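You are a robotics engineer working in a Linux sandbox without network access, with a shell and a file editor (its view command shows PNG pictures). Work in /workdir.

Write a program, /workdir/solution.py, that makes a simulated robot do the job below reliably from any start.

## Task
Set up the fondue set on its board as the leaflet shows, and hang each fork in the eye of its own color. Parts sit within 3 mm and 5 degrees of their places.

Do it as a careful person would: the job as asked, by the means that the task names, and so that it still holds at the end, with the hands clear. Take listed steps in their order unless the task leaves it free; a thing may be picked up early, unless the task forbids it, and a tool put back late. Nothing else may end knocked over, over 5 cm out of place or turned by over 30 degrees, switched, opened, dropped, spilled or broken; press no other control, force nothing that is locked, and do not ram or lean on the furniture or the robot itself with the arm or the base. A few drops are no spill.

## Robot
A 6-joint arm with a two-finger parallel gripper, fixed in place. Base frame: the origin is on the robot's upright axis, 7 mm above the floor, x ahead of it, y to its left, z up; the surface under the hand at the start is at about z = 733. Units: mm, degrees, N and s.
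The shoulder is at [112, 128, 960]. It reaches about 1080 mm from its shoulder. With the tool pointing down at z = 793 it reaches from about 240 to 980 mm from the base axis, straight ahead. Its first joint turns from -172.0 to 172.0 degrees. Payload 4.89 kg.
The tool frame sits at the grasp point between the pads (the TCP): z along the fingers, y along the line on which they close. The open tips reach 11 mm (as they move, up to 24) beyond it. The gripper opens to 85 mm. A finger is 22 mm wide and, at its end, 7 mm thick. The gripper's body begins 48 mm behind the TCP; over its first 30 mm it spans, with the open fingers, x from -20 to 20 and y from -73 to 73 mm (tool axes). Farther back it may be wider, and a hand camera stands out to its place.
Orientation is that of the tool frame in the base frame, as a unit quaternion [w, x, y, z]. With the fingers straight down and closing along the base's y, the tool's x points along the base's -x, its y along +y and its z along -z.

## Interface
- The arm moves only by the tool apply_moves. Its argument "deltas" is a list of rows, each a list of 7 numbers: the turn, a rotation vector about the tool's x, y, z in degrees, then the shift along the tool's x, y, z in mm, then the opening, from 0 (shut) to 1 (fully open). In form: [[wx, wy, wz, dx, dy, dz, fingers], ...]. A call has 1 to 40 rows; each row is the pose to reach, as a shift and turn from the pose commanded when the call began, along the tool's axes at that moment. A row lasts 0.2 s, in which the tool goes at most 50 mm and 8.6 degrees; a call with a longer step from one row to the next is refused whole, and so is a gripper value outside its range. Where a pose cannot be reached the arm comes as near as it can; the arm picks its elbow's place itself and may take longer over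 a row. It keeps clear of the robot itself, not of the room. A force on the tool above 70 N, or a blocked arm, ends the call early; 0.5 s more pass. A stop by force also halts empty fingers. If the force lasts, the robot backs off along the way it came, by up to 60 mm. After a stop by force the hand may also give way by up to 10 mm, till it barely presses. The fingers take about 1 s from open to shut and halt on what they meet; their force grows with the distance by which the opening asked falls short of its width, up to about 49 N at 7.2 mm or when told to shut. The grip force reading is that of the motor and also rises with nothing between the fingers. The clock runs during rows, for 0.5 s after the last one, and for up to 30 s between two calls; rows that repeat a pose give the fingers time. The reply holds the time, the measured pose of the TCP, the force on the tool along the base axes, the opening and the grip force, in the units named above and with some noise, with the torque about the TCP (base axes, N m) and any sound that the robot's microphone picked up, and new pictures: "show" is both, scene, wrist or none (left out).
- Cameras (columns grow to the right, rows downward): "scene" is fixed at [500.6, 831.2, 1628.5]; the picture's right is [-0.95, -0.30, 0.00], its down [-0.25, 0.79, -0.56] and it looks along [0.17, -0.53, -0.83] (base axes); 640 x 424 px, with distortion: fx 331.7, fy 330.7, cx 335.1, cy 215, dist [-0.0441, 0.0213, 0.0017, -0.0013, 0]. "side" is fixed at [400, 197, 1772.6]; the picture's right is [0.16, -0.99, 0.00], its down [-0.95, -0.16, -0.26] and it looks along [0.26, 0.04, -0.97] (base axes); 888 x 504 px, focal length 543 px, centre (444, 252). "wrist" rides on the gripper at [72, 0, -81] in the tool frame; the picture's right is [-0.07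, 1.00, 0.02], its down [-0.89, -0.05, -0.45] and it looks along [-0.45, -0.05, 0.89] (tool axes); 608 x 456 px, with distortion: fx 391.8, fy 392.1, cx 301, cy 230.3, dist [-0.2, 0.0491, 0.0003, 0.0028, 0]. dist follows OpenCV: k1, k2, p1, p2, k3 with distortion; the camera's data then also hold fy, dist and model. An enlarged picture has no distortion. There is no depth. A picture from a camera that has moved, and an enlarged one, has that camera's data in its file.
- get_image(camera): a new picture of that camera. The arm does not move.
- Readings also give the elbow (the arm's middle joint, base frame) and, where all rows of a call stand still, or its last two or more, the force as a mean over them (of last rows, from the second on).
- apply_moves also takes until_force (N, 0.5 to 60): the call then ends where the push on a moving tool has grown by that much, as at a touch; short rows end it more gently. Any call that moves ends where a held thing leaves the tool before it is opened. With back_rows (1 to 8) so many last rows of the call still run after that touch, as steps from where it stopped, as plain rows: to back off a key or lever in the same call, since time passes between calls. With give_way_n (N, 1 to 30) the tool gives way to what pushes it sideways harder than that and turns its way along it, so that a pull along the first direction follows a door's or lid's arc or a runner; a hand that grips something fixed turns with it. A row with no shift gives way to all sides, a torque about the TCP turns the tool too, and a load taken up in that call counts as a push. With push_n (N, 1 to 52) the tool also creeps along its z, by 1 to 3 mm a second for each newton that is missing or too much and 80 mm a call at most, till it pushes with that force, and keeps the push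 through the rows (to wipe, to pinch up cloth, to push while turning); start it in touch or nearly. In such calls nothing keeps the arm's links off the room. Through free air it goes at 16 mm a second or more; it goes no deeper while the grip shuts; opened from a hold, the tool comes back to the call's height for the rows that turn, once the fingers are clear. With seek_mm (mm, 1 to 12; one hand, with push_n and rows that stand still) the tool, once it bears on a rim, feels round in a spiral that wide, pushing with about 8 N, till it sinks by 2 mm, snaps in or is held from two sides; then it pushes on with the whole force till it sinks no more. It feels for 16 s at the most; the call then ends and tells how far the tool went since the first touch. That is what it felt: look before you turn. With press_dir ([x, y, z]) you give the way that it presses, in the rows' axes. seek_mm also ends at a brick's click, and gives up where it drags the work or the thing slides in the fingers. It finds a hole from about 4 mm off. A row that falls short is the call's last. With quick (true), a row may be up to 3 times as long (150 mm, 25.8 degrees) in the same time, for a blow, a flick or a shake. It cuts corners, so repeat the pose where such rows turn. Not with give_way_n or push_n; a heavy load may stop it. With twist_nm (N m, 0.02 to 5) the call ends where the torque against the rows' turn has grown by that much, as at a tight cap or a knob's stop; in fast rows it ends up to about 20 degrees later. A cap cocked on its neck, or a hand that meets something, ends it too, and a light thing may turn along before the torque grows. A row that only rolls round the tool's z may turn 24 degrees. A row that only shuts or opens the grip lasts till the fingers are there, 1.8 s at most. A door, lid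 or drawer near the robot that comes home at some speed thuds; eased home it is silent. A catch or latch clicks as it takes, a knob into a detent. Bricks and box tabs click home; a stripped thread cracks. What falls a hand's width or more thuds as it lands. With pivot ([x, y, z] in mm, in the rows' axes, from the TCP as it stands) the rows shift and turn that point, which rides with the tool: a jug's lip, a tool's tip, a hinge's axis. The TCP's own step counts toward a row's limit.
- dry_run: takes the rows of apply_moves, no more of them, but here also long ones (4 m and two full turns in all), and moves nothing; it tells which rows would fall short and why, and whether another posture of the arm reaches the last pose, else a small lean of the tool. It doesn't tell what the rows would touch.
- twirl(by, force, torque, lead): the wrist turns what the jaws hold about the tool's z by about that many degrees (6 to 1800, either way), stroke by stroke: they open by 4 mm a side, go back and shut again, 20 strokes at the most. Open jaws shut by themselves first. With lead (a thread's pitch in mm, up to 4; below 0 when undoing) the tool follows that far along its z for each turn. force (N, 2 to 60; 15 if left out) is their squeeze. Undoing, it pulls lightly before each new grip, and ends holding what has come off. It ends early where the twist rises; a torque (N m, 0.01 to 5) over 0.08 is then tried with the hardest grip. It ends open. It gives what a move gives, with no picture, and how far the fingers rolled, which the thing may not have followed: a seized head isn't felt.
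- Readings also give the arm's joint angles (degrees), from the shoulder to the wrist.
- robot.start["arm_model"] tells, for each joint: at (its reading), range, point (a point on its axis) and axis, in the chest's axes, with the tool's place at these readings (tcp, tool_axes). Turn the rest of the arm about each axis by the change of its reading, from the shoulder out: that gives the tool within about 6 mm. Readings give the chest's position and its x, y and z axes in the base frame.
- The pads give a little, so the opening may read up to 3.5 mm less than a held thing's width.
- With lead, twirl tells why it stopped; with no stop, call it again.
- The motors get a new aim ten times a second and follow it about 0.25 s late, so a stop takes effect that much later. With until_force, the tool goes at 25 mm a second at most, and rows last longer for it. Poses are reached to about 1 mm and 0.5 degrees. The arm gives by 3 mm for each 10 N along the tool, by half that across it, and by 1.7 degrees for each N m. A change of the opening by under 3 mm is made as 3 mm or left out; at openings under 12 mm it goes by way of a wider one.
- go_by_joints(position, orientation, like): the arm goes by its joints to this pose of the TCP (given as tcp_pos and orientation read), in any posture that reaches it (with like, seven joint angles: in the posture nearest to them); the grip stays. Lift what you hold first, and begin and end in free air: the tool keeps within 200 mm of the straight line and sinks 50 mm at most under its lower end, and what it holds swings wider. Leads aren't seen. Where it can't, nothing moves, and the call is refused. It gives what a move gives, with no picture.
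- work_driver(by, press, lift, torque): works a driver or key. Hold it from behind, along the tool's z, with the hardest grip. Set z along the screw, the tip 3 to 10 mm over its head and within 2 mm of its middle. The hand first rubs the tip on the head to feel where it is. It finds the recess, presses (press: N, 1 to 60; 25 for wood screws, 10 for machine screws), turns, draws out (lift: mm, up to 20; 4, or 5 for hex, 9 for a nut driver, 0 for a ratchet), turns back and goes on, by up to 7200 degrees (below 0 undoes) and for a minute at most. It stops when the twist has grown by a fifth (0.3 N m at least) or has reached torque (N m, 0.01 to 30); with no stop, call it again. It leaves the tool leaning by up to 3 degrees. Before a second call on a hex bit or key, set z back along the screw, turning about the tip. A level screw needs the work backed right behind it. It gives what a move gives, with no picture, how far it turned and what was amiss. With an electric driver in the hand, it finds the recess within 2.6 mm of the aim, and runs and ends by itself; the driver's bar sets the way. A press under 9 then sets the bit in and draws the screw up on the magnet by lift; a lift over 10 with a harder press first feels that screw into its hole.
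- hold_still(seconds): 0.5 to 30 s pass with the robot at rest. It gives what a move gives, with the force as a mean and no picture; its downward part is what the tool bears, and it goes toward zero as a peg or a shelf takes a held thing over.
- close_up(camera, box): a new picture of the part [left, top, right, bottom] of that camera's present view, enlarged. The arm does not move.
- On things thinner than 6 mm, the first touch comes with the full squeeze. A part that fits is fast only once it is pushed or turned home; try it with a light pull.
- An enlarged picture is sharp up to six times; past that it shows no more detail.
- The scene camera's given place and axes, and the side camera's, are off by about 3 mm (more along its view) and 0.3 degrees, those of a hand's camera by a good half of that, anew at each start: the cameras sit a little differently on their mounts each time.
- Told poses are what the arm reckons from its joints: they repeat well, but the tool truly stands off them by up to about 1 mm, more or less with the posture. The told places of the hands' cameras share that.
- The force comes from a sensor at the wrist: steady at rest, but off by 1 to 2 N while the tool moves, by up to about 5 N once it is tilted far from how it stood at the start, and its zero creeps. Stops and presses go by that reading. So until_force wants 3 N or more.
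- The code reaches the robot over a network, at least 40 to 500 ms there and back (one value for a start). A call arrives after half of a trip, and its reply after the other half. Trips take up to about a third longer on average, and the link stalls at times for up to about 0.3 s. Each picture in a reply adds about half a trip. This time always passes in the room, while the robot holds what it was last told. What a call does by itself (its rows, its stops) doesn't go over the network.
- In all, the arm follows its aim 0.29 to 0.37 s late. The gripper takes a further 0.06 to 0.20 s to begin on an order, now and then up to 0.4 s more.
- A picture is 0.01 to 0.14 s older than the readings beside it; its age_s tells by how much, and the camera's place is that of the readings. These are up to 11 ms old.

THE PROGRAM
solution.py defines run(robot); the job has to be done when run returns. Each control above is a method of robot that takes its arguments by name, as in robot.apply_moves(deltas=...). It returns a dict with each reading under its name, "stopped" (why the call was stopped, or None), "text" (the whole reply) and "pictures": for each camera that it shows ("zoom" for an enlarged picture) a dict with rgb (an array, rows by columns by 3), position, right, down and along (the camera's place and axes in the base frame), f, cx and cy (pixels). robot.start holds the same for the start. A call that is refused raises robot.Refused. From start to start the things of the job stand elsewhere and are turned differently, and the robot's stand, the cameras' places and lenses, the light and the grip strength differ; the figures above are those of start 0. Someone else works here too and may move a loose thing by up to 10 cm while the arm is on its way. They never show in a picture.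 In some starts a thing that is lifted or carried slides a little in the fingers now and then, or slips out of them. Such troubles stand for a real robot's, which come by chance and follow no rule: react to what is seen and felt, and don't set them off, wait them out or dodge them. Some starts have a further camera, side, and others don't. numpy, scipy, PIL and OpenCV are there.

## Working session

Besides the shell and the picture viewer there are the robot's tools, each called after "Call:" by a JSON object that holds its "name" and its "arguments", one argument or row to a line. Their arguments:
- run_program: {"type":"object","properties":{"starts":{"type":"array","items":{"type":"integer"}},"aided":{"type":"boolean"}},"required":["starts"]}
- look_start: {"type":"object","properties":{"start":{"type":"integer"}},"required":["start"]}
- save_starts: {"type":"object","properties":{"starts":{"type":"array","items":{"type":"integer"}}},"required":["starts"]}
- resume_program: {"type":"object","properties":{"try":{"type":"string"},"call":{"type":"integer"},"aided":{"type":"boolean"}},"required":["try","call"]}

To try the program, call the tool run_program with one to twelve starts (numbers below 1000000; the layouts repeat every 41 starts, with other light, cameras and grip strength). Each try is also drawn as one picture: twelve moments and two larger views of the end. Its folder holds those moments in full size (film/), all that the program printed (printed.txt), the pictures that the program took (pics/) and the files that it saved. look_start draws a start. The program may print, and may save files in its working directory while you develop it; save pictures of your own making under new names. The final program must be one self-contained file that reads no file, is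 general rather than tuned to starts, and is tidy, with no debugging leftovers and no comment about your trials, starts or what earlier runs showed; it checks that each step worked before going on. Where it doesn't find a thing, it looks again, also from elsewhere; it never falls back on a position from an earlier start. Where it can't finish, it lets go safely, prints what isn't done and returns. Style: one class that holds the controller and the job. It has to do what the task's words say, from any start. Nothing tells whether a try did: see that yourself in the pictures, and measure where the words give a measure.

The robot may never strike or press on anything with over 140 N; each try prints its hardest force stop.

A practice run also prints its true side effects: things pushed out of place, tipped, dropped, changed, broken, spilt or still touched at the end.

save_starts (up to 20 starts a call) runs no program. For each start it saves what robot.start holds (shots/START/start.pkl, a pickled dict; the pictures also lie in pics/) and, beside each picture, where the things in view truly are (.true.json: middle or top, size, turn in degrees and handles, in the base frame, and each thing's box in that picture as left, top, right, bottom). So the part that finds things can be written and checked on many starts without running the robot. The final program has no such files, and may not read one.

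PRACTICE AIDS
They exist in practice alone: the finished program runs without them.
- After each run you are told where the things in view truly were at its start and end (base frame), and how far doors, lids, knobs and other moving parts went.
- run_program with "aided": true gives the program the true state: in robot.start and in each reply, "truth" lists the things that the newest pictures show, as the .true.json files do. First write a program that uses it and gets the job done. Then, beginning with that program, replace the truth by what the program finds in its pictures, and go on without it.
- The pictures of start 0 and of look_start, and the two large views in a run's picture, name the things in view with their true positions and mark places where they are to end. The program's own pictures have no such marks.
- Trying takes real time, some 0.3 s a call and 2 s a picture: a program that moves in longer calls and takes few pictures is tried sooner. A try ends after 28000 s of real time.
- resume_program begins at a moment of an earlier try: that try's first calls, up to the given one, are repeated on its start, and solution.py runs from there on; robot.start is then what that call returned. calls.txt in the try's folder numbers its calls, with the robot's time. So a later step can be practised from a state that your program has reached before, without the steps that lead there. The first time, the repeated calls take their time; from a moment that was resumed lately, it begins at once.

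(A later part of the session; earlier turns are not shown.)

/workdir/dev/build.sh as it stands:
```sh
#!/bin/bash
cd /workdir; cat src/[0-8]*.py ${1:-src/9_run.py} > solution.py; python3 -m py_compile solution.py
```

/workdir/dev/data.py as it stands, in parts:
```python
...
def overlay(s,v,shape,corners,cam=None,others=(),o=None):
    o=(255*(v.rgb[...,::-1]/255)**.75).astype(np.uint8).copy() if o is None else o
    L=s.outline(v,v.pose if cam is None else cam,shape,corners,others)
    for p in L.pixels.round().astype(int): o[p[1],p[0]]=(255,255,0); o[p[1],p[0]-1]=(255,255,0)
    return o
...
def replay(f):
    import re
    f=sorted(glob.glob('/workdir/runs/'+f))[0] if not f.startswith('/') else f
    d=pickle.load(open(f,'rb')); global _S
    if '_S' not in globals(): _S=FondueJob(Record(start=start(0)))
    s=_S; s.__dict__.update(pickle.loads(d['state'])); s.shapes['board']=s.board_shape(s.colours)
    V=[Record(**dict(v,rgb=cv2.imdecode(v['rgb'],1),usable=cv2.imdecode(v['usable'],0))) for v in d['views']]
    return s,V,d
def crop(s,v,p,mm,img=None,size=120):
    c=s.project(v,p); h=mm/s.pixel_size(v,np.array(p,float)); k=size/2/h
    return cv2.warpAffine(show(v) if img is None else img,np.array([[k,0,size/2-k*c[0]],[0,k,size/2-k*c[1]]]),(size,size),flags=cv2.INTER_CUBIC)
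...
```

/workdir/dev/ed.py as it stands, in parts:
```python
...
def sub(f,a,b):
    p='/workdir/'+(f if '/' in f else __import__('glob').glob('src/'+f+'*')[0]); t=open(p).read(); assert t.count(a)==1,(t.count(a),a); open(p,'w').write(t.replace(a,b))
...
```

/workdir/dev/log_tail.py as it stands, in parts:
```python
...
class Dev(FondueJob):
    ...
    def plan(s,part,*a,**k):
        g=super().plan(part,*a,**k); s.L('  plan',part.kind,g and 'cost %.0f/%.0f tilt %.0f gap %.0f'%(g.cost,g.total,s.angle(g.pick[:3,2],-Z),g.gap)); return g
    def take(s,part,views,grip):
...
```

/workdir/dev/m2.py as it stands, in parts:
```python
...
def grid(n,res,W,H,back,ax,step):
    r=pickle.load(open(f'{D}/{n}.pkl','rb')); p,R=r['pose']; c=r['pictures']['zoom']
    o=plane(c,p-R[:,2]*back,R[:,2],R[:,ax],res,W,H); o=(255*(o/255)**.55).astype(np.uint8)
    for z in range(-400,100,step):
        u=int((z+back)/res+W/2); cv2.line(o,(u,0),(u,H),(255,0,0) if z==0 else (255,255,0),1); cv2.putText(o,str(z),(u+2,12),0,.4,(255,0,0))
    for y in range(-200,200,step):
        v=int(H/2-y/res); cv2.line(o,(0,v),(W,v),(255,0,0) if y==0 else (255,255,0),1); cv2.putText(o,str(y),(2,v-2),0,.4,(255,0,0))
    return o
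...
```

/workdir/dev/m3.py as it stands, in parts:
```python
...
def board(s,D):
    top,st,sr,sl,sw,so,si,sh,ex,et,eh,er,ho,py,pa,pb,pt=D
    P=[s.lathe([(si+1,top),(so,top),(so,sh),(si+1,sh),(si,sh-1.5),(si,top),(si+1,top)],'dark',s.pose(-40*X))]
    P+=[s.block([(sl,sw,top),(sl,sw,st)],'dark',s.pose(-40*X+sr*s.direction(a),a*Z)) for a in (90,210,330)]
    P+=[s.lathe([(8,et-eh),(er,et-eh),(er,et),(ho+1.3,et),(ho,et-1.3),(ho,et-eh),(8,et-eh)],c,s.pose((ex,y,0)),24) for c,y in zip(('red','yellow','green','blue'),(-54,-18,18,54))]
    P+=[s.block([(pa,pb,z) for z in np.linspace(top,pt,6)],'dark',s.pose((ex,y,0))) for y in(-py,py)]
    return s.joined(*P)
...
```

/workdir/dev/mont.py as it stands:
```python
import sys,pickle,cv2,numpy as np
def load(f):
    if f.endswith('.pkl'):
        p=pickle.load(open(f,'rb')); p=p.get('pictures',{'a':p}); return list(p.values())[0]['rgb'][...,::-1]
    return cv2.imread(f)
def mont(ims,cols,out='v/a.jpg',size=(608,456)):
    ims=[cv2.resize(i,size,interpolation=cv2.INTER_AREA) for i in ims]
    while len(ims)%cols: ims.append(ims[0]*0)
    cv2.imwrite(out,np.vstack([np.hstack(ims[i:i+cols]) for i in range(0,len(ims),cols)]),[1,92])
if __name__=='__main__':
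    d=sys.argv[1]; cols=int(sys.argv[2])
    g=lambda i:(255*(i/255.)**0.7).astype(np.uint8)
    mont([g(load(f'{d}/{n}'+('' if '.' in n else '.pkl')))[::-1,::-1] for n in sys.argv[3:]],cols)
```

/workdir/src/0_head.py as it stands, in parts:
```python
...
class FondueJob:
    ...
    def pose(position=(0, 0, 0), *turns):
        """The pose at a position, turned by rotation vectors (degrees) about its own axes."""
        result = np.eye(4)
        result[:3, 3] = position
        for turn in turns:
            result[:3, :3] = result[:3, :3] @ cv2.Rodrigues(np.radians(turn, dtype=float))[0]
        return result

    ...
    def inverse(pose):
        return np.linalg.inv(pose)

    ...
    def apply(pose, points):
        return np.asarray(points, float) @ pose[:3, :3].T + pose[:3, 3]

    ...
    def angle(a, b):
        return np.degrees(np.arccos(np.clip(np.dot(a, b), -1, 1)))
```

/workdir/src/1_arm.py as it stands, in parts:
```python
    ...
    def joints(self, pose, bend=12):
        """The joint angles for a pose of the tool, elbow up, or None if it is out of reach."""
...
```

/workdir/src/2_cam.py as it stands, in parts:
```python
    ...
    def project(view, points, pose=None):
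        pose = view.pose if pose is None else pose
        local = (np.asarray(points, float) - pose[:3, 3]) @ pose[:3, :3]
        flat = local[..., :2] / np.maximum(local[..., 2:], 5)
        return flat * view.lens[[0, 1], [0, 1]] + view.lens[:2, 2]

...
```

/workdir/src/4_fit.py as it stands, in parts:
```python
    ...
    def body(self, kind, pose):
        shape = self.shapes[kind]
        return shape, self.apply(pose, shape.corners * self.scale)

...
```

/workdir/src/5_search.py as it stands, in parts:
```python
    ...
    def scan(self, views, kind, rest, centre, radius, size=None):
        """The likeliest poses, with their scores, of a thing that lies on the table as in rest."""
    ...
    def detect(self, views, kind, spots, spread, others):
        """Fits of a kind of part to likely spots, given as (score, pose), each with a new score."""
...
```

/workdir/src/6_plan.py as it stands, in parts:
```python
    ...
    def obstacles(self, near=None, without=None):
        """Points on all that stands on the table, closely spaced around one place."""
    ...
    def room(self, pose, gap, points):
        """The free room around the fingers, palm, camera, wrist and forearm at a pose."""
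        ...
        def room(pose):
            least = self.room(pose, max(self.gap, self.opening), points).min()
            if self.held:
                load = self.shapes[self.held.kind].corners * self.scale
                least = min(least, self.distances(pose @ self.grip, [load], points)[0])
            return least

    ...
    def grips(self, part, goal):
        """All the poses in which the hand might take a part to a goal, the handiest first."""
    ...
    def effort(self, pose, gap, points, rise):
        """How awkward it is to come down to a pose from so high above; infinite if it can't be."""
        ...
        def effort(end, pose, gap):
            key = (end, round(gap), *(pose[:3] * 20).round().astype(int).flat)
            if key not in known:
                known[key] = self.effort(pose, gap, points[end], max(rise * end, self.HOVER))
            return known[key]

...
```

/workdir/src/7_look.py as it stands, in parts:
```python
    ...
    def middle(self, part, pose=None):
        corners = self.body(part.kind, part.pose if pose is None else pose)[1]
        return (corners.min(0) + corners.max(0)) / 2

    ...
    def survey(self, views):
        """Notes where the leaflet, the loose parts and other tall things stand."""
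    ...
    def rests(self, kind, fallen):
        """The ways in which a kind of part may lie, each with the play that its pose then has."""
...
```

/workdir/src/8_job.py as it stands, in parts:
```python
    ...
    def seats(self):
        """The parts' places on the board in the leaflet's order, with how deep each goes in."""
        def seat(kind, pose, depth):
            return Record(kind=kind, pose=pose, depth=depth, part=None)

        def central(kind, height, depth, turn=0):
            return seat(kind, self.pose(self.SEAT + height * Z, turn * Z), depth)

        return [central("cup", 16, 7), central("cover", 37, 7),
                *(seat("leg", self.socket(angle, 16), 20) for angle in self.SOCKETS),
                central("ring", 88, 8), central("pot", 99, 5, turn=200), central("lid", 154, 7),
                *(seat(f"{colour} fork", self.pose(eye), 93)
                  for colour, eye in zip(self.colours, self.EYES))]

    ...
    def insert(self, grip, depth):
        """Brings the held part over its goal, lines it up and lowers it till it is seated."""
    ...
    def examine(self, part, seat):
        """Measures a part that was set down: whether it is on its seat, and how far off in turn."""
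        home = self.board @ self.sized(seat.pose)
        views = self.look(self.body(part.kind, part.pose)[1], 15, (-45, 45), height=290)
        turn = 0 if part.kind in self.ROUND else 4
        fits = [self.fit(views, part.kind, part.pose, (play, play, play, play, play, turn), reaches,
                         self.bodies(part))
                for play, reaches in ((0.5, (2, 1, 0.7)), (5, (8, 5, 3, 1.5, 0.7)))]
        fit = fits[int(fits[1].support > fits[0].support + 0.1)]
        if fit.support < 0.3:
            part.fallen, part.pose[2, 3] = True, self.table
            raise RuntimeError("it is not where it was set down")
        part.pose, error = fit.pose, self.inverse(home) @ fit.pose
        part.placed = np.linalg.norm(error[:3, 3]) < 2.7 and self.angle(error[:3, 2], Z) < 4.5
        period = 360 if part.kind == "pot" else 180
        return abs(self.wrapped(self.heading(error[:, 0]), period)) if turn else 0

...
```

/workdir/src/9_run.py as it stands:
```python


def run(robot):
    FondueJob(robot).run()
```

```bash
cd /workdir; cat src/5_search.py; for s in 6 4 0; do echo == $s; cut -c1-210 runs/013_start$s/log.txt | tail -n 24; done
```

```text
    # ------------------------------------------------------------------ finding things in views

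    def probes(self, kind):
        """Groups of (tone, wanted, points): where a thing shows a tone and where it does not."""
        def circle(radius, height, count=12):
            return radius * self.direction(np.arange(count) * 360 / count + 15) + height * Z

        grid = self.box_corners
        if kind.endswith("fork"):
            colour = kind.split()[0]
            return [(colour, True, grid((0, -3, 3), (0,), (28, 5, 16, 40, 51))),
                    (colour, False, grid((-16, 16), (0,), (10, 28, 46))),
                    (colour, False, grid((0,), (0,), (-10, -14))),
                    (colour, False, grid((0,), (0,), (66, 70))),
                    ("edge", True, grid((0,), (0,), range(-70, -15, 9)))]
        if kind == "leaflet":
            def sheet(*spots):
                return [(u, v * 0.5, v * 0.866) for u, v in spots]
            return [("red", True, sheet((88, 60), (88, 34), (77, 48), (102, 48))),
                    ("red", True, sheet((-107, 72), (-54, 146), (43, 152))),
                    ("wood", True, sheet((123, 68), (123, 28), (67, 74), (-162, 212), (-96, 24))),
                    ("light", True, sheet((25, 56), (175, 48), (-25, 48), (-167, 48), (167, 80),
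                                          (40, 18), (163, 24), (-15, 160), (-150, 162)))]
        return {
            "board": [("wood", True, grid((10, -105, 50), (0, -70, 70), (16,))),
                      ("wood", False, np.r_[grid((-90, 0, 90), (-115, 115), (0,)),
                                            grid((-150, 150), (-50, 50), (0,))]),
                      ("vivid", True, [eye + x * X for eye in self.EYES for x in (-8, 8)]),
                      ("dark", True, [self.SEAT + r * self.direction(angle) + 28 * Z
                                      for angle in self.SOCKETS for r in (44, 52, 60)])],
            "cup": [("edge", True, circle(25.5, 28, 20)), ("edge", False, circle(52, 16)),
                    ("black", False, circle(21, 22)), ("vivid", False, circle(18, 22))],
            "cover": [("dark", True, circle(23, 17)), ("light", True, circle(3, 17, 4)),
                      ("dark", False, circle(36, 12))],
            "ring": [("dark", True, circle(52, 8, 20)), ("dark", False, circle(36, 8)),
                     ("dark", False, circle(68, 8))],
            "pot": [("red", True, circle(56, 55)), ("red", False, circle(84, 50)),
                    ("red", True, grid((80, 95, 108, 118), (0,), (50,))),
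                    ("red", False, grid((100, 115), (-22, 22), (50,)))],
            "lid": [("dark", True, circle(5, 33, 4)), ("red", True, circle(55, 10)),
                    ("red", False, circle(70, 9))],
            "leg": [("dark", True, grid((0, -9, 9), (0,), (66, 52))),
                    ("dark", True, grid((0, -9, 9), (0,), (38, 24))),
                    ("dark", False, grid((-20, 20), (0,), (50, 75))),
                    ("dark", False, grid((-6, 6), (-12, 12), (78,))),
                    ("dark", False, grid((-9, 9), (0,), (92,)))]}[kind]

    def rate(self, views, probes, spots, turns):
        """How well the probes match with a thing at each spot and turn, from 0 to 1."""
        cosine, sine = np.cos(np.radians(turns))[:, None], np.sin(np.radians(turns))[:, None]
        scores = np.ones(len(spots))
        for tone, wanted, points in probes:
            live = scores > 0.1
            x, y, z = points.T
            places = spots[live, None] + np.stack(
                [cosine[live] * x - sine[live] * y, sine[live] * x + cosine[live] * y,
                 z + 0 * sine[live]], -1)
            hits = seen = 0
            for view in views:
                pixels = self.project(view, places)
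                usable = self.sample(view.usable, pixels)
                match = self.sample(self.tone_map(view, tone), pixels)
                hits = hits + ((match if wanted else 1 - match) * usable).sum(1)
                seen = seen + usable.sum(1)
            scores[live] *= hits / np.maximum(seen, 0.7 * len(points))
            scores[~live] = 0
        return scores

    def scan(self, views, kind, rest, centre, radius, size=None):
        """The likeliest poses, with their scores, of a thing that lies on the table as in rest."""
        grid = {"board": 8, "leaflet": 10, "pot": 6, "lid": 5, "cup": 2}.get(kind, 3)
        stride = 360 if kind in self.ROUND else 4 if kind in ("board", "leaflet") else 10
        probes = [(tone, wanted, self.apply(rest, np.multiply(points, size or self.scale)))
                  for tone, wanted, points in self.probes(kind)]
        anchor = probes[0][2][0] * (1, 1, 0)
        probes = [(tone, wanted, points - anchor) for tone, wanted, points in probes]
        steps = np.arange(-radius, radius + grid, grid)
        spots = np.stack(np.meshgrid(centre[0] + steps, centre[1] + steps, self.table), -1)
        spots = spots.reshape(-1, 3)
        spots = spots[np.abs(np.hypot(*(spots - self.arm.base)[:, :2].T) - 750) < 470]
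        if size is None:
            spots = spots[(np.hypot(*(spots - centre)[:, :2].T) < radius) & ~self.off_limits(spots)]
        first = [(*probes[0][:2], probes[0][2][:1])]
        spots = spots[self.rate(views, first, spots, np.zeros(len(spots))) > 0.4]
        turns = np.arange(0, 360, stride)
        table = np.array([self.rate(views, probes, spots, np.full(len(spots), turn))
                          for turn in turns])
        scores, turns = table.max(0), turns[table.argmax(0)]
        around = self.box_corners(*[np.linspace(-1, 1, 7)] * 3)
        found = []
        count, apart = (18, 9) if kind == "leg" else (6, 12 + 3 * grid)
        while len(found) < count and len(spots) and scores.max() > 0.1:
            best = scores.argmax()
            near = spots[best] + around * (grid, grid, 0)
            swung = turns[best] + around[:, 2] * (stride % 360)
            fine = self.rate(views, probes, near, swung)
            weights = (fine / fine.max()) ** 20
            pose = self.pose(np.average(near, 0, weights), np.average(swung, 0, weights) * Z)
            found.append((fine.max(), pose @ self.pose(-anchor) @ rest))
            scores[np.linalg.norm(spots - spots[best], axis=1) < apart] = 0
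        return sorted(found, key=lambda item: -item[0])

    def detect(self, views, kind, spots, spread, others):
        """Fits of a kind of part to likely spots, given as (score, pose), each with a new score."""
        found = []
        for score, pose in spots:
            fit = self.fit(views, kind, pose, spread, (6, 4, 3, 2, 1),
                           others + self.holder(kind, pose),
                           self.pose(pose[:3, 3], self.heading(pose[:3, 0]) * Z))
            fit.score = score * fit.support
            found.append(fit)
        return found

    def holder(self, kind, pose):
        """The slot of the rack, which hides the foot of a leg that stands in it."""
        racked = kind == "leg" and pose[2, 2] > 0.9 and pose[2, 3] < self.table + 10
        return [self.body("slot", pose)] if racked else []

    def off_limits(self, points):
        """Which points lie behind the leaflet, or so far before it that they are off the table."""
        if self.leaflet is None:
            return np.zeros(len(points), bool)
        x, y, _ = self.apply(self.inverse(self.leaflet.pose), points).T
        return (y > 0) & (np.abs(x) < 200 * self.leaflet.size + 0.3 * y) | (y < -520)

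    def fit_sized(self, views, kind, pose, size, spread, reaches, trim=(0, 0)):
        """Fits a thing's place, heading and size; with trim, also the camera's place and aim."""
        shape = self.shapes[kind]

        def unpack(values):
            return (pose @ self.pose(values[:3], values[3] * Z), size + values[4],
                    self.pose(values[5:8], values[8:]))

        def model(values):
            place, scale, change = unpack(values)
            return self.apply(place, shape.corners * scale), [view.pose @ change for view in views]

        spread = np.r_[spread, np.repeat(trim, 3)]
        result = self.adjust(views, shape, model, spread, reaches)
        result.pose, result.size, result.trim = unpack(result.values)
        return result

    def spot_leaflet(self, views):
        found = [(score, size, pose) for size in (0.96, 1.01, 1.06, 1.11)
                 for score, pose in self.scan(views, "leaflet", np.eye(4), self.board[:3, 3], 450,
                                              size)[:1] if score > 0.25]
        fits = [(score, self.fit_sized(views, "leaflet", pose, size, (15, 15, 0, 5, 0.06),
                                       (10, 6, 4, 2))) for score, size, pose in found]
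        return max(fits, key=lambda item: item[0] * item[1].support, default=(0, None))[1]

    def spot_board(self, view, centre, radius):
        fits = [self.fit_sized([view], "board", pose, self.scale, (8, 8, 2, 4, 0.02),
                               (10, 6, 4, 2, 1.5))
                for _, pose in self.scan([view], "board", np.eye(4), centre, radius)[:3]]
        return max((fit for fit in fits if fit.support > 0.6), key=lambda fit: fit.support,
                   default=None)

    def read_eyes(self, views):
        """The colours of the eyes, in the order of EYES."""
        ring = 9.5 * self.direction(np.arange(0, 360, 30))

        def match(eye, colour):
            points = self.apply(self.board, (eye + ring) * self.scale)
            return sum(self.sample(self.tone_map(view, colour), self.project(view, points)).mean()
                       for view in views)

        return max(itertools.permutations(self.COLOURS),
                   key=lambda order: sum(map(match, self.EYES, order)))

== 6
#119 t245 c38   plan leg None
#119 t245 c43   plan leg cost 5/54 tilt 4 gap 38
#126 t270 c44   take [72.3 83.5 87.9] err[ 0.3 -0.3 -0.5] tilt 90.9/90 yaw 40/40 gap 23.8/23.8 [-0.6 -0.3  0.7]
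#135 t292 c47 FIND leg err[ 0.1  0.4 -1.1] tilt 91.5/90 yaw -140/-140
#135 t292 c48   plan leg None
#135 t292 c51   plan leg cost 4/59 tilt 3 gap 38
#145 t319 c51   take [77.6 96.3 89.3] err[-0.   0.3 -1. ] tilt 91.5/90 yaw -140/-140 gap 23.8/23.8 [-0.2  0.1  0.9]
#154 t336 c54 FIND leg err[ 0.5  0.3 -1.2] tilt 91.6/90 yaw -140/-140
#154 t336 c55   plan leg None
#154 t336 c58   plan leg cost 4/64 tilt 3 gap 38
#161 t359 c58   take [71.8 96.  80.1] err[ 0.2  0.2 -1. ] tilt 91.6/90 yaw -140/-140 gap 23.8/23.8 [-0.5  0.2  0.7]
#170 t377 c61 FIND leg err[ 0.8  0.6 -1.4] tilt 91.9/90 yaw -141/-140
#170 t377 c62   plan leg None
#170 t377 c64   plan leg cost 4/72 tilt 3 gap 38
#177 t400 c65   take [73.1 95.6 84.9] err[-0.3  0.4 -1.2] tilt 91.9/90 yaw -140/-140 gap 23.8/23.8 [-0.1 -0.2  0.6]
#186 t418 c68 FIND leg err[ 0.6  0.6 -1.1] tilt 91.4/90 yaw -141/-140
#186 t418 c68   plan leg None
#186 t418 c72   plan leg cost 5/58 tilt 4 gap 38
#193 t441 c72   take [71.6 96.7 87.1] err[ 0.4  0.4 -0.8] tilt 91.4/90 yaw -140/-140 gap 23.8/23.8 [-0.2 -0.1  0.3]
#202 t459 c75 FIND leg err[ 0.1  0.3 -0.4] tilt 90.5/90 yaw -140/-140
#202 t459 c76   plan leg None
#202 t459 c81   plan leg cost 3/44 tilt 5 gap 38
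#212 t487 c81   take [85.6 97.1 98.9] err[-1.   0.3 -0.4] tilt 90.5/90 yaw -140/-140 gap 23.8/23.8 [-0.1 -0.   0.2]
#218 t502 c81 end
== 4
#280 t548 c40   held slid 1.0 [90] prior err[ 0.3 -0.3 -0.8] tilt 0.4/0 yaw 94/-87 post err[ 0.7 -0.3 -0.3] tilt 0.5/0 yaw 93/-87
#285 t556 c40   lower short -3.5 xy [-0.7  0.2] F [0.7 0.4 2.5]
#291 t568 c40   examine False [40, 80] off [ 0.6  0.7 -3.5] err[0.9 0.7 0.1] tilt 1.0/0 yaw 94/-86
#291 t568 c40   plan pot cost 0/1 tilt 1 gap 19
#300 t585 c40   take [78.6] err[-0.2  0.5 -0.9] tilt 1.0/0 yaw 94/-87 gap 4.9/4.6 [0.5 0.7 1.3]
#305 t589 c40   held slid 2.0 [91] prior err[-0.6  0.5 -1. ] tilt 0.4/1 yaw 94/-87 post err[ 0.3  0.7 -0.4] tilt 0.7/1 yaw 93/-87
#307 t594 c40   lower short -3.6 xy [0.2 0.4] F [0.8 1.1 1.4]
#313 t605 c41   examine False [42, 80] off [ 0.7  0.3 -3. ] err[0.5 0.9 0.4] tilt 0.7/0 yaw 93/-86
#313 t605 c41   plan pot cost 0/1 tilt 1 gap 19
#323 t624 c41   take [75.7] err[-0.3  0.4 -0.7] tilt 0.7/0 yaw 93/-87 gap 4.9/4.6 [-0.5  0.1  1.2]
#328 t627 c41   held slid 1.6 [89] prior err[-0.6 -0.  -0.4] tilt 0.5/1 yaw 94/-87 post err[ 0.1 -0.  -0.1] tilt 0.6/1 yaw 93/-87
#330 t632 c41   lower short -3.1 xy [0.3 0.4] F [0.6 0.9 3.2]
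#336 t644 c42   examine False [50, 81] off [ 0.8  0.  -3.2] err[-0.1 -0.2  0.4] tilt 1.2/0 yaw 93/-87
#336 t644 c42   plan pot cost 0/1 tilt 1 gap 19
#343 t660 c42   take [77.7] err[-0.3  0.9 -0.6] tilt 1.2/0 yaw 93/-87 gap 4.9/4.6 [0.2 0.6 1.1]
#348 t663 c42   held slid 1.2 [90] prior err[ 0.2  0.2 -0.5] tilt 0.1/1 yaw 94/-86 post err[0.7 0.3 0.1] tilt 0.3/1 yaw 94/-86
#353 t671 c42   lower short -3.2 xy [-1.2  0.3] F [0.6 1.6 2. ]
#359 t682 c42   examine False [42, 81] off [ 0.7  1.3 -3.1] err[0.6 0.8 0.4] tilt 1.2/0 yaw 94/-86
#359 t682 c43   plan pot cost 0/1 tilt 1 gap 19
#366 t698 c43   take [76.3] err[-0.3  0.4 -0.7] tilt 1.2/0 yaw 94/-87 gap 4.9/4.6 [0.6 0.3 0.8]
#371 t701 c43   held slid 1.8 [90] prior err[-0.4  0.3 -0.3] tilt 0.4/1 yaw 94/-86 post err[0.5 0.5 0.4] tilt 0.5/1 yaw 94/-86
#375 t708 c43   lower short -3.3 xy [0.2 0.4] F [0.3 0.4 0.8]
#381 t719 c43   examine False [50, 79] off [ 0.7 -0.3 -3.2] err[0.1 0.9 0.4] tilt 1.0/0 yaw 93/-87
#382 t723 c43 end
== 0
#107 t220 c27   lower short 0.7 xy [0.2 0. ] F [ 1.  -0.6  0.6]
#113 t234 c27   examine False [80, 93] off [ 0.8 -4.6  0.6] err[0.5 2.2 0.8] tilt 3.6/0 yaw 156/156
#113 t234 c27   plan leg cost 1/8 tilt 4 gap 37
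#120 t249 c27   take [92.7] err[0.5 2.1 0.8] tilt 3.6/0 yaw 156/156 gap 22.8/22.7 [ 1.  -0.2  0.8]
#125 t253 c28   held slid 4.8 [42, 85, 86, 72, 52, 80] prior err[0.9 1.5 0.9] tilt 0.1/4 yaw 156/156 post err[ 0.3 -1.   1.6] tilt 3.3/4 yaw 156/156
#129 t256 c28   held slid 0.4 [100] prior err[ 0.5 -0.4  1.2] tilt 0.4/1 yaw 156/156 post err[ 0.5 -0.2  1.4] tilt 0.3/1 yaw 156/156
    #133 stop stopped in row 14: the force on the tool [0.3, -0.5, 0.8] gap 22.8 tcp [652.1, 296.3, 820.1]
#133 t265 c28   lower short 1.1 xy [0.4 0.4] F [ 0.3 -0.5  0.8]
#139 t279 c28   examine False [77, 94] off [ 1.  -4.3  0.4] err[0.2 2.  0.7] tilt 3.6/0 yaw 156/156
#139 t279 c28   plan leg cost 1/8 tilt 4 gap 37
#146 t294 c29   take [91.5] err[0.5 2.1 0.7] tilt 3.6/0 yaw 156/156 gap 22.8/22.7 [-0.2  0.1  1. ]
#151 t298 c29   held slid 4.6 [41, 85, 85, 71, 27, 80] prior err[0.9 1.8 0.9] tilt 0.1/3 yaw 156/156 post err[ 0.2 -0.7  1.2] tilt 3.0/3 yaw 156/156
#155 t301 c29   held slid 0.4 [99] prior err[-0.4 -1.   1.1] tilt 0.3/0 yaw 156/155 post err[-0.3 -0.7  1.2] tilt 0.2/0 yaw 156/155
    #160 stop stopped in row 14: the force on the tool [0.4, -0.3, 0.9] gap 22.8 tcp [652.3, 296.6, 820.1]
#160 t311 c29   lower short 0.9 xy [0.4 0.4] F [ 0.4 -0.3  0.9]
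#166 t325 c30   examine True [81, 86] off [-0.  -0.4 -0.2] err[0.3 0.4 0.1] tilt 0.3/0 yaw 157/156
#186 t378 c39 FIND leg err[ 0.4 -0.2  0.9] tilt 0.0/0 yaw -58/122
#186 t378 c39   plan leg cost 0/4 tilt 0 gap 37
#193 t395 c39   take [96.  57.8 76.3] err[0.4 0.  1. ] tilt 0.0/0 yaw -58/122 gap 22.8/22.7 [-0.  -0.5  0.1]
#198 t401 c39   held slid 0.9 [98] prior err[-0.6 -0.3  0.3] tilt 0.1/0 yaw -84/96 post err[-0.3 -0.6  0.7] tilt 0.5/0 yaw -84/96
    #203 stop stopped in row 14: the force on the tool [0.6, 0.2, 0.0] gap 22.8 tcp [702.3, 227.0, 820.0]
#203 t411 c39   lower short 0.6 xy [ 0.5 -0.2] F [0.6 0.2 0. ]
#209 t424 c39   examine True [88, 89] off [0.2 0.3 0.2] err[ 0.5 -0.1  0.5] tilt 0.2/0 yaw -84/96
#249 t513 c53 end
```

```bash
cd /workdir; head -n 5 runs/013_start4/log.txt | cut -c1-220; grep -n -A8 "FIND ring" runs/013_start4/log.txt | cut -c1-200; head -n 3 runs/013_start0/log.txt runs/013_start6/log.txt | cut -c1-220; ls runs/013_start0 | grep jpg | tr '\n' ' '; cat dev/data.py; cat dev/st.py
```

```text
#19 t35 c2 board err[1.  0.6 1.2] tilt 0.0/0 yaw -106/-106 k 0.924 table 745.6 trim [-1.3  2.1 -1.7]
#23 t35 c17 survey missing [] leaflet 0.86 fixed ['scene', 'side'] scenery 9476 WRONG ['leg']
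#27 t59 c18 FIND cup err[1.  0.6 0.5] tilt 0.0/0 yaw 0/85
#27 t59 c23   plan cup cost 10/13 tilt 10 gap 64
#37 t83 c23   take [89.2 83.7 93.8] err[1.  0.7 0.5] tilt 0.0/0 yaw 0/85 gap 49.8/49.9 [1.1 0.2 1.7]
38:#170 t348 c31 FIND ring err[0.8 0.5 1. ] tilt 0.0/0 yaw 0/25
39-#170 t348 c32   plan ring cost 0/3 tilt 0 gap 19
40-#180 t368 c32   take [86.2 81.8 81.9] err[-0.   0.5  0.7] tilt 0.0/0 yaw 0/25 gap 4.9/4.6 [ 0.4 -0.2  1.1]
41-#185 t374 c32   held slid 0.6 [94] prior err[0.4 0.9 0.2] tilt 0.3/0 yaw 15/39 post err[ 0.7  0.8 -0.1] tilt 0.3/0 yaw 15/39
42-    #190 stop stopped in row 9: the force on the tool  [0.4, -0.1, 1.3] gap 4.9 tcp [720.3, 222.7, 854.8]
43-#190 t382 c32   lower short -0.6 xy [-0.   0.7] F [ 0.4 -0.1  1.3]
44-#196 t393 c33   examine True [88, 88] off [-0.6 -0.1 -0.4] err[0.4 0.7 0.9] tilt 0.2/0 yaw 15/40
45-#200 t401 c33 FIND pot err[0.  0.6 0.7] tilt 0.0/0 yaw -68/111
46-#200 t401 c36   plan pot cost 0/11 tilt 0 gap 19
==> runs/013_start0/log.txt <==
#19 t38 c2 board err[ 0.3 -0.5  0.2] tilt 0.0/0 yaw 66/66 k 0.946 table 733.3 trim [-1.3  0.7 -1.1]
#23 t38 c18 survey missing [] leaflet 0.89 fixed ['scene', 'side'] scenery 9868 WRONG ['leg', 'leg']
#27 t64 c18 FIND cup err[0.1 0.2 0.6] tilt 0.0/0 yaw 0/-168

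==> runs/013_start6/log.txt <==
#19 t36 c3 board err[0.1 0.1 0.7] tilt 0.0/0 yaw -99/-99 k 0.991 table 737.2 trim [0.1 1.1 1.5]
#23 t36 c19 survey missing ['leg'] leaflet 0.89 fixed ['scene', 'side'] scenery 14908 WRONG []
#27 t62 c19 FIND cup err[-0.2  0.   0.1] tilt 0.0/0 yaw 0/-149
019_board.jpg 023_survey.jpg 027_find_cup.jpg 037_take_cup.jpg 042_held_cup.jpg 053_exam_cup.jpg 057_find_cover.jpg 067_take_cover.jpg 072_held_cover.jpg 083_exam_cover.jpg 087_find_leg.jpg 097_take_leg.jpg 102_held_leg.jpg 113_exam_leg.jpg 120_take_leg.jpg 125_held_leg.jpg 129_held_leg.jpg 139_exam_leg.jpg 146_take_leg.jpg 151_held_leg.jpg 155_held_leg.jpg 166_exam_leg.jpg 186_find_leg.jpg 193_take_leg.jpg 198_held_leg.jpg 209_exam_leg.jpg 249_find_leg.jpg import sys,glob,pickle,time; sys.path[:0]=['/workdir','/workdir/dev']
from solution import *; from tr import start
from mont import mont
np.set_printoptions(suppress=True,precision=2,linewidth=200)
STARTS=[3,5,7,12,15,17,18,19,24,28,31,32]
def load(n,run='006'):
    d=pickle.load(open(glob.glob(f'/workdir/runs/{run}_start{n}/data.pkl')[0],'rb'))
    s=FondueJob(Record(start=start(n))); V={}
    for e in d['log']:
        p=dict(e['picture']); p['rgb']=cv2.imdecode(p['rgb'],1); s.tool,s.gap,s.angles=e['tool'],e['gap'],e['angles']
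        V.setdefault(e['tag'].split()[-1],[]).append(s.view_of(e['camera'],p))
    return s,V,d['truth']
def show(v):
    o=v.rgb[...,::-1].copy(); o[v.usable==0]=o[v.usable==0]//2+np.uint8([60,0,0]); return o
def overlay(s,v,shape,corners,cam=None,others=(),o=None):
    o=(255*(v.rgb[...,::-1]/255)**.75).astype(np.uint8).copy() if o is None else o
    L=s.outline(v,v.pose if cam is None else cam,shape,corners,others)
    for p in L.pixels.round().astype(int): o[p[1],p[0]]=(255,255,0); o[p[1],p[0]-1]=(255,255,0)
    return o
def calibrated(n):
    s,V,T=load(n); b=[t for t in T if 'board' in t['name']][0]
    r=s.spot_board(V['board'][0],b['centre'],60); r=s.fit_sized(V["board"][:3]+V["survey"],'board',r.pose,r.size,(8,8,8,2,.03),(10,6,4,2,1,.7),(2,.3))
    s.board,s.scale,s.table=r.pose,r.size,r.pose[2,3]
    for vs in V.values():
        for v in vs:
            if v.camera=='wrist': v.pose=v.pose@r.trim
    return s,V,T
def replay(f):
    import re
    f=sorted(glob.glob('/workdir/runs/'+f))[0] if not f.startswith('/') else f
    d=pickle.load(open(f,'rb')); global _S
    if '_S' not in globals(): _S=FondueJob(Record(start=start(0)))
    s=_S; s.__dict__.update(pickle.loads(d['state'])); s.shapes['board']=s.board_shape(s.colours)
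    V=[Record(**dict(v,rgb=cv2.imdecode(v['rgb'],1),usable=cv2.imdecode(v['usable'],0))) for v in d['views']]
    return s,V,d
def crop(s,v,p,mm,img=None,size=120):
    c=s.project(v,p); h=mm/s.pixel_size(v,np.array(p,float)); k=size/2/h
    return cv2.warpAffine(show(v) if img is None else img,np.array([[k,0,size/2-k*c[0]],[0,k,size/2-k*c[1]]]),(size,size),flags=cv2.INTER_CUBIC)
grey=lambda m: cv2.cvtColor((np.clip(m,0,1)*255).astype(np.uint8),cv2.COLOR_GRAY2BGR)
import sys,glob,cv2,numpy as np
k=float(sys.argv[1]); d=sys.argv[2]
ims=[cv2.imread(sorted(glob.glob(f'/workdir/runs/{n}*.jpg' if '/' in n else f'/workdir/runs/{d}/{n}*.jpg'))[0])[:,:2432] for n in sys.argv[3:]]; w=max(i.shape[1] for i in ims)
cv2.imwrite('/workdir/v/a.jpg',cv2.resize(np.vstack([np.pad(i,((0,0),(0,w-i.shape[1]),(0,0))) for i in ims]),None,fx=k,fy=k,interpolation=cv2.INTER_AREA),[1,92])
```

```bash
cd /workdir; python dev/st.py 0.6 013_start0 186_find 249_find 113_exam; python -c "
import cv2
print(cv2.imread('runs/013_start0/249_find_leg.jpg').shape, cv2.imread('runs/013_start0/186_find_leg.jpg').shape)"
```

```text
(456, 9744, 3) (456, 6092, 3)
```

View /workdir/v/a.jpg

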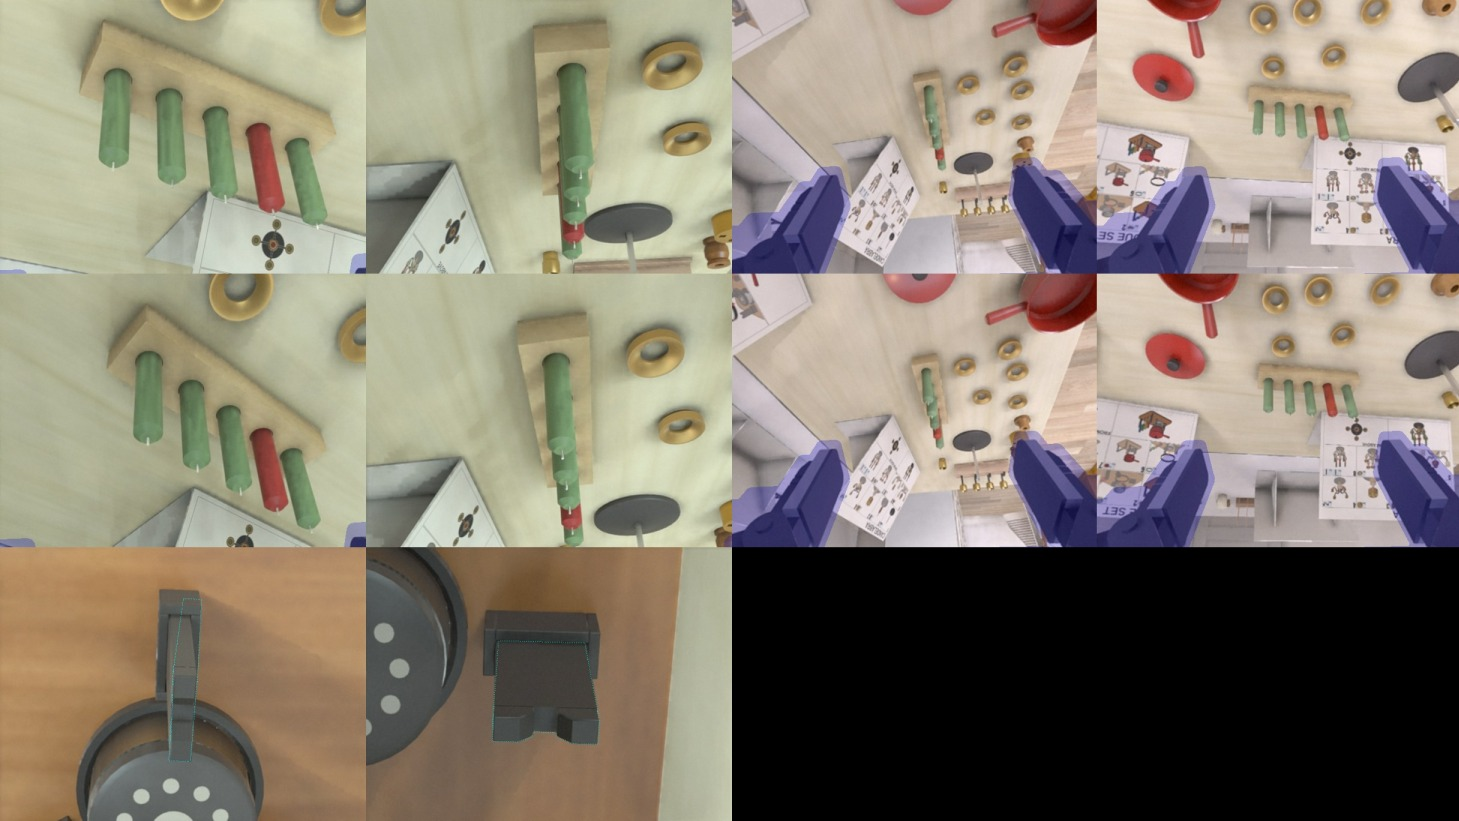

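```bash
cd /workdir; dev/build.sh dev/off_tail.py; cat > dev/t5.py <<'E'
from data import *
s,V,d=replay('013_start6/126_take*.pkl')
part=s.held; s.held=None
print(part.pose, s.table, s.scale, s.board)
seat=s.seats()[2]
goals=s.goals(part,seat)
pts=(s.obstacles(s.middle(part)), s.obstacles(s.middle(part,goals[0][1]),part))
for g in s.grips(part,goals[0][1]):
    if g.gap<g.width+10: continue
    hand=s.inverse(part.pose)@g.pick
    def f(P,k):
        j=s.joints(P)
        if j is None: return 'noIK'
        r=s.room(P,g.gap,pts[k])/s.MARGINS
        return 'roll %.0f room %.1f@%d eff %.0f'%(j[5],r.min(),r.argmin(),s.effort(P,g.gap,pts[k],55))
    print('%.0f tilt %.0f'%(g.cost,s.angle(g.pick[:3,2],-Z)),f(g.pick,0),'|',[f(G@hand,1) for c,G in goals])
E
python dev/t5.py 2>&1 | head -50; python dev/st.py 0.6 013_start6 119_find
```

```text
[[  0.77   0.01   0.64 818.86]
 [  0.64  -0.01  -0.77 155.05]
 [  0.     1.    -0.02 740.16]
 [  0.     0.     0.     1.  ]] 737.1978440609183 0.9909694218037582 [[ -0.15   0.99   0.   643.08]
 [ -0.99  -0.15   0.   148.11]
 [  0.     0.     1.   737.2 ]
 [  0.     0.     0.     1.  ]]
0 tilt 36 roll 35 room 1.2@13 eff 42 | ['roll 135 room 0.0@9 eff inf', 'roll -104 room 0.0@9 eff inf']
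0 tilt 36 roll -145 room 0.0@10 eff inf | ['roll -45 room 0.0@9 eff inf', 'roll 76 room 0.0@9 eff inf']
2 tilt 36 roll 36 room 1.6@1 eff 26 | ['roll 135 room 0.0@9 eff inf', 'roll -104 room 0.0@9 eff inf']
2 tilt 36 roll -144 room 0.0@10 eff inf | ['roll -45 room 0.0@9 eff inf', 'roll 76 room 0.0@9 eff inf']
3 tilt 41 roll 33 room -2.2@13 eff inf | ['roll 130 room 0.0@10 eff inf', 'roll -100 room 0.0@9 eff inf']
3 tilt 41 roll -147 room -2.2@13 eff inf | ['roll -50 room 1.4@9 eff 30', 'roll 80 room 0.0@9 eff inf']
3 tilt 31 roll 38 room 1.5@1 eff 28 | ['roll 139 room 0.0@9 eff inf', 'roll -108 room 0.0@9 eff inf']
3 tilt 31 roll -142 room 0.0@10 eff inf | ['roll -41 room 0.0@9 eff inf', 'roll 72 room 0.0@9 eff inf']
5 tilt 41 roll 33 room -1.1@13 eff inf | ['roll 130 room 0.0@9 eff inf', 'roll -100 room 0.0@9 eff inf']
5 tilt 41 roll -147 room -1.1@13 eff inf | ['roll -50 room 0.0@9 eff inf', 'roll 80 room 0.0@9 eff inf']
5 tilt 31 roll 38 room 1.6@1 eff 24 | ['roll 139 room 0.0@9 eff inf', 'roll -108 room 0.0@9 eff inf']
5 tilt 31 roll -142 room 0.3@10 eff inf | ['roll -41 room 0.0@9 eff inf', 'roll 72 room 0.0@9 eff inf']
6 tilt 46 noIK | ['roll 127 room 0.2@10 eff inf', 'roll -97 room 0.0@10 eff inf']
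6 tilt 46 noIK | ['roll -53 room 3.3@9 eff 7', 'roll 83 room 0.0@10 eff inf']
6 tilt 26 roll -140 room 0.5@10 eff inf | ['roll -35 room 0.0@9 eff inf', 'roll 67 room 0.0@9 eff inf']
6 tilt 26 roll 40 room 1.5@1 eff 27 | ['roll 145 room 0.0@9 eff inf', 'roll -113 room 0.0@9 eff inf']
8 tilt 46 noIK | ['roll 127 room 0.0@10 eff inf', 'roll -97 room 0.0@10 eff inf']
8 tilt 46 noIK | ['roll -53 room 1.7@9 eff 24', 'roll 83 room 0.0@10 eff inf']
8 tilt 26 roll -140 room 1.7@0 eff 30 | ['roll -35 room 0.0@9 eff inf', 'roll 67 room 0.0@1 eff inf']
8 tilt 26 roll 40 room 1.7@1 eff 24 | ['roll 145 room 0.0@9 eff inf', 'roll -113 room 0.0@0 eff inf']
9 tilt 51 noIK | ['roll -57 room 6.6@9 eff 4', 'roll 85 room 0.8@10 eff inf']
9 tilt 51 noIK | ['roll 123 room 0.4@10 eff inf', 'roll -95 room 0.0@10 eff inf']
9 tilt 21 roll -138 room 1.5@0 eff 33 | ['roll -29 room 0.0@9 eff inf', 'roll 61 room 0.0@9 eff inf']
9 tilt 21 roll 42 room 1.5@1 eff 27 | ['roll 151 room 0.0@9 eff inf', 'roll -119 room 0.0@9 eff inf']
11 tilt 51 noIK | ['roll -57 room 2.3@2 eff 15', 'roll 85 room 0.0@10 eff inf']
11 tilt 51 noIK | ['roll 123 room 0.2@10 eff inf', 'roll -95 room 0.0@10 eff inf']
11 tilt 21 roll -138 room 1.7@0 eff 29 | ['roll -29 room -0.6@13 eff inf', 'roll 61 room 0.0@1 eff inf']
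11 tilt 21 roll 42 room 1.7@1 eff 23 | ['roll 151 room -1.0@10 eff inf', 'roll -119 room -1.0@10 eff inf']
12 tilt 16 roll -136 room 1.6@0 eff 33 | ['roll -23 room -0.2@13 eff inf', 'roll 52 room 0.0@9 eff inf']
12 tilt 16 roll 44 room 1.6@1 eff 27 | ['roll 157 room -0.8@10 eff inf', 'roll -128 room -0.8@10 eff inf']
14 tilt 16 roll -136 room 1.7@0 eff 29 | ['roll -23 room -0.5@13 eff inf', 'roll 52 room -0.6@12 eff inf']
14 tilt 16 roll 44 room 1.7@1 eff 23 | ['roll 157 room -4.1@10 eff inf', 'roll -128 room -4.1@10 eff inf']
15 tilt 11 roll 45 room 1.5@1 eff 27 | ['roll 164 room -3.4@10 eff inf', 'noIK']
15 tilt 11 roll -135 room 1.5@0 eff 33 | ['roll -16 room -1.8@13 eff inf', 'noIK']
17 tilt 11 roll 46 room 1.7@1 eff 24 | ['roll 164 room -6.8@10 eff inf', 'noIK']
17 tilt 11 roll -134 room 1.7@0 eff 29 | ['roll -16 room -3.4@13 eff inf', 'noIK']
```

```bash
cd /workdir; cat > dev/t6.py <<'E'
from data import *
s,V,d=replay(sys.argv[1])
T={t['name']:t for t in d['truth']}
b=[t for t in T.values() if 'board' in t['name']][0]; print(b)
k=max(b['size'])/250
z0=b['centre'][2]-58*k
B=s.pose((*b['centre'][:2],z0),b['yaw']*Z)
print(k,s.scale,z0,s.table)
for n,t in T.items():
    if any(w in n for w in ('cup','cover','ring','pot','lid','leg','fork')): print(n, s.apply(s.inverse(B),t['centre'])/k, np.array(t['size'])/k, t['tilt'], round(t['yaw']-b['yaw'],1))
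E
python dev/t6.py '013_start4/381*.pkl'
```

```text
{'name': 'fondue board', 'centre': [710.0, 234.0, 798.0], 'size': [231.0, 166.0, 107.0], 'yaw': -106.0, 'tilt': 0, 'foot_top_z': [745.0, 852.0]}
0.924 0.9235248094714023 744.408 745.5949948247958
leg rack [305.97 275.76  11.46] [120.13  56.28  21.65] 0 117.0
burner cup [-39.39  -0.04  29.86] [54.11 54.11 28.14] 0 236.0
burner cover [-39.39  -0.04  46.1 ] [54.11 54.11 17.32] 0 157.0
stand leg [-86.05 -25.8   56.92] [23.81  6.49 80.09] 0 30.0
stand ring [-40.43  -0.34  95.88] [108.23 108.23  16.23] 0 145.0
fondue pot [-70.31 -10.03 128.35] [187.23 123.38  62.77] 0 19.0
pot lid [-327.59  -51.15   20.12] [124.46 124.46  38.96] 0 116.0
green fondue fork [376.22  34.7   23.37] [ 12.99  12.99 150.43] 90 21.0
red fondue fork [344.12  28.87  23.37] [ 12.99  12.99 150.43] 90 15.0
blue fondue fork [244.99   1.57  23.37] [ 12.99  12.99 150.43] 90 23.0
yellow fondue fork [283.93   7.11  23.37] [ 12.99  12.99 150.43] 90 25.0
fork rest [328.24   1.8   10.38] [182.9  124.46  20.56] 0 15.0
```

```bash
cd /workdir; cat dev/ed.py; python - <<'E'
import sys; sys.path.insert(0,'dev')
from ed import *
sub('8','central("pot", 99, 5, turn=200), central("lid", 154, 7)','central("pot", 96.3, 8, 200), central("lid", 151.3, 7)')
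sub('8','fit = fits[int(fits[1].support > fits[0].support + 0.1)]','fit = fits[int(0.75 * fits[1].support > fits[0].support)]')
sub('5','''                    ("dark", False, grid((-20, 20), (0,), (50, 75))),''','''                    ("vivid", False, grid((0,), (0,), (66, 52, 38))),
                    ("dark", False, grid((-20, 20), (0,), (50, 75))),''')
E
dev/build.sh dev/off_tail.py; cat > dev/t7.py <<'E'
from data import *
for f in sorted(glob.glob('/workdir/runs/01[0-9]_start*/*survey.pkl')):
    s,V,d=replay(f); V=[v for v in V if v.camera=='wrist']; s.overviews=V
    T=[np.array(t['centre']) for t in d['truth'] if t['name']=='stand leg']
    rest,play=s.rests('leg',False)[0]; t=time.time()
    sp=s.scan(V,'leg',rest,s.board[:3,3],620); F=s.detect(V,'leg',sp,play,[])
    print(f[14:],len(V),'%.1fs'%(time.time()-t),' '.join('%s%.2f/%.2f'%('*' if min(np.linalg.norm(s.apply(x.pose,40*Z)-c) for c in T)<6 else '',a[0],x.support) for a,x in sorted(zip(sp,F),key=lambda q:-q[1].score)[:7]))
E
python dev/t7.py
```

```text
import re
def sub(f,a,b):
    p='/workdir/'+(f if '/' in f else __import__('glob').glob('src/'+f+'*')[0]); t=open(p).read(); assert t.count(a)==1,(t.count(a),a); open(p,'w').write(t.replace(a,b))
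def method(name,text):
    """replace (or delete) a method wherever it is"""
    import glob
    for p in glob.glob('/workdir/src/*.py'):
        t=open(p).read(); m=re.search(r'(^    @\w+\n)?^    def %s\(.*?(?=^    (def |@|# ---|[A-Z_]+ = )|\Z)'%name,t,re.S|re.M)
        if m: open(p,'w').write(t[:m.start()]+(text.strip('\n')+'\n\n' if text else '')+t[m.end():]); return
    raise KeyError(name)
012_start4/023_survey.pkl 6 2.2s *0.67/0.95 *0.57/0.94 0.75/0.52 0.58/0.67 0.67/0.53 0.53/0.66 *0.40/0.76
012_start6/023_survey.pkl 6 1.8s *0.62/0.91 *0.45/0.91 0.63/0.55 *0.53/0.61 *0.38/0.55 0.49/0.42 0.46/0.43
013_start0/023_survey.pkl 6 2.1s *0.48/0.80 0.58/0.66 0.62/0.61 0.41/0.85 0.51/0.58 0.58/0.49 0.46/0.63
013_start4/023_survey.pkl 6 2.0s *0.70/0.90 *0.57/0.88 0.59/0.64 0.68/0.53 0.73/0.47 *0.42/0.77 0.49/0.65
013_start6/023_survey.pkl 6 1.8s *0.60/0.91 *0.61/0.88 *0.38/0.89 0.65/0.52 *0.52/0.62 0.47/0.44 0.32/0.49
```

```bash
cd /workdir; cat > dev/t7.py <<'E'
from data import *
rows=[]
for f in ['013_start0/023_survey.pkl','013_start4/023_survey.pkl']:
    s,V,d=replay(f); V=[v for v in V if v.camera=='wrist']; s.overviews=V
    T=[np.array(t['centre']) for t in d['truth'] if t['name']=='stand leg']
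    rest,play=s.rests('leg',False)[0]
    sp=s.scan(V,'leg',rest,s.board[:3,3],620); F=s.detect(V,'leg',sp,play,[])
    ims=[]
    def best(p): return sorted(V,key=lambda v:np.linalg.norm(s.project(v,p)-(300,190)))
    for x in sorted(F,key=lambda q:-q.score)[:7]:
        p=s.apply(x.pose,40*Z); v=best(p)[0]; ims.append(crop(s,v,p,70,overlay(s,v,*s.body('leg',x.pose)),160))
    for v in best(T[1])[:2]: ims.append(crop(s,v,np.mean(T,0),70,None,160))
    rows.append(np.hstack(ims))
cv2.imwrite('v/a.jpg',np.vstack(rows))
E
python dev/t7.py
```

```text
(no output)
```

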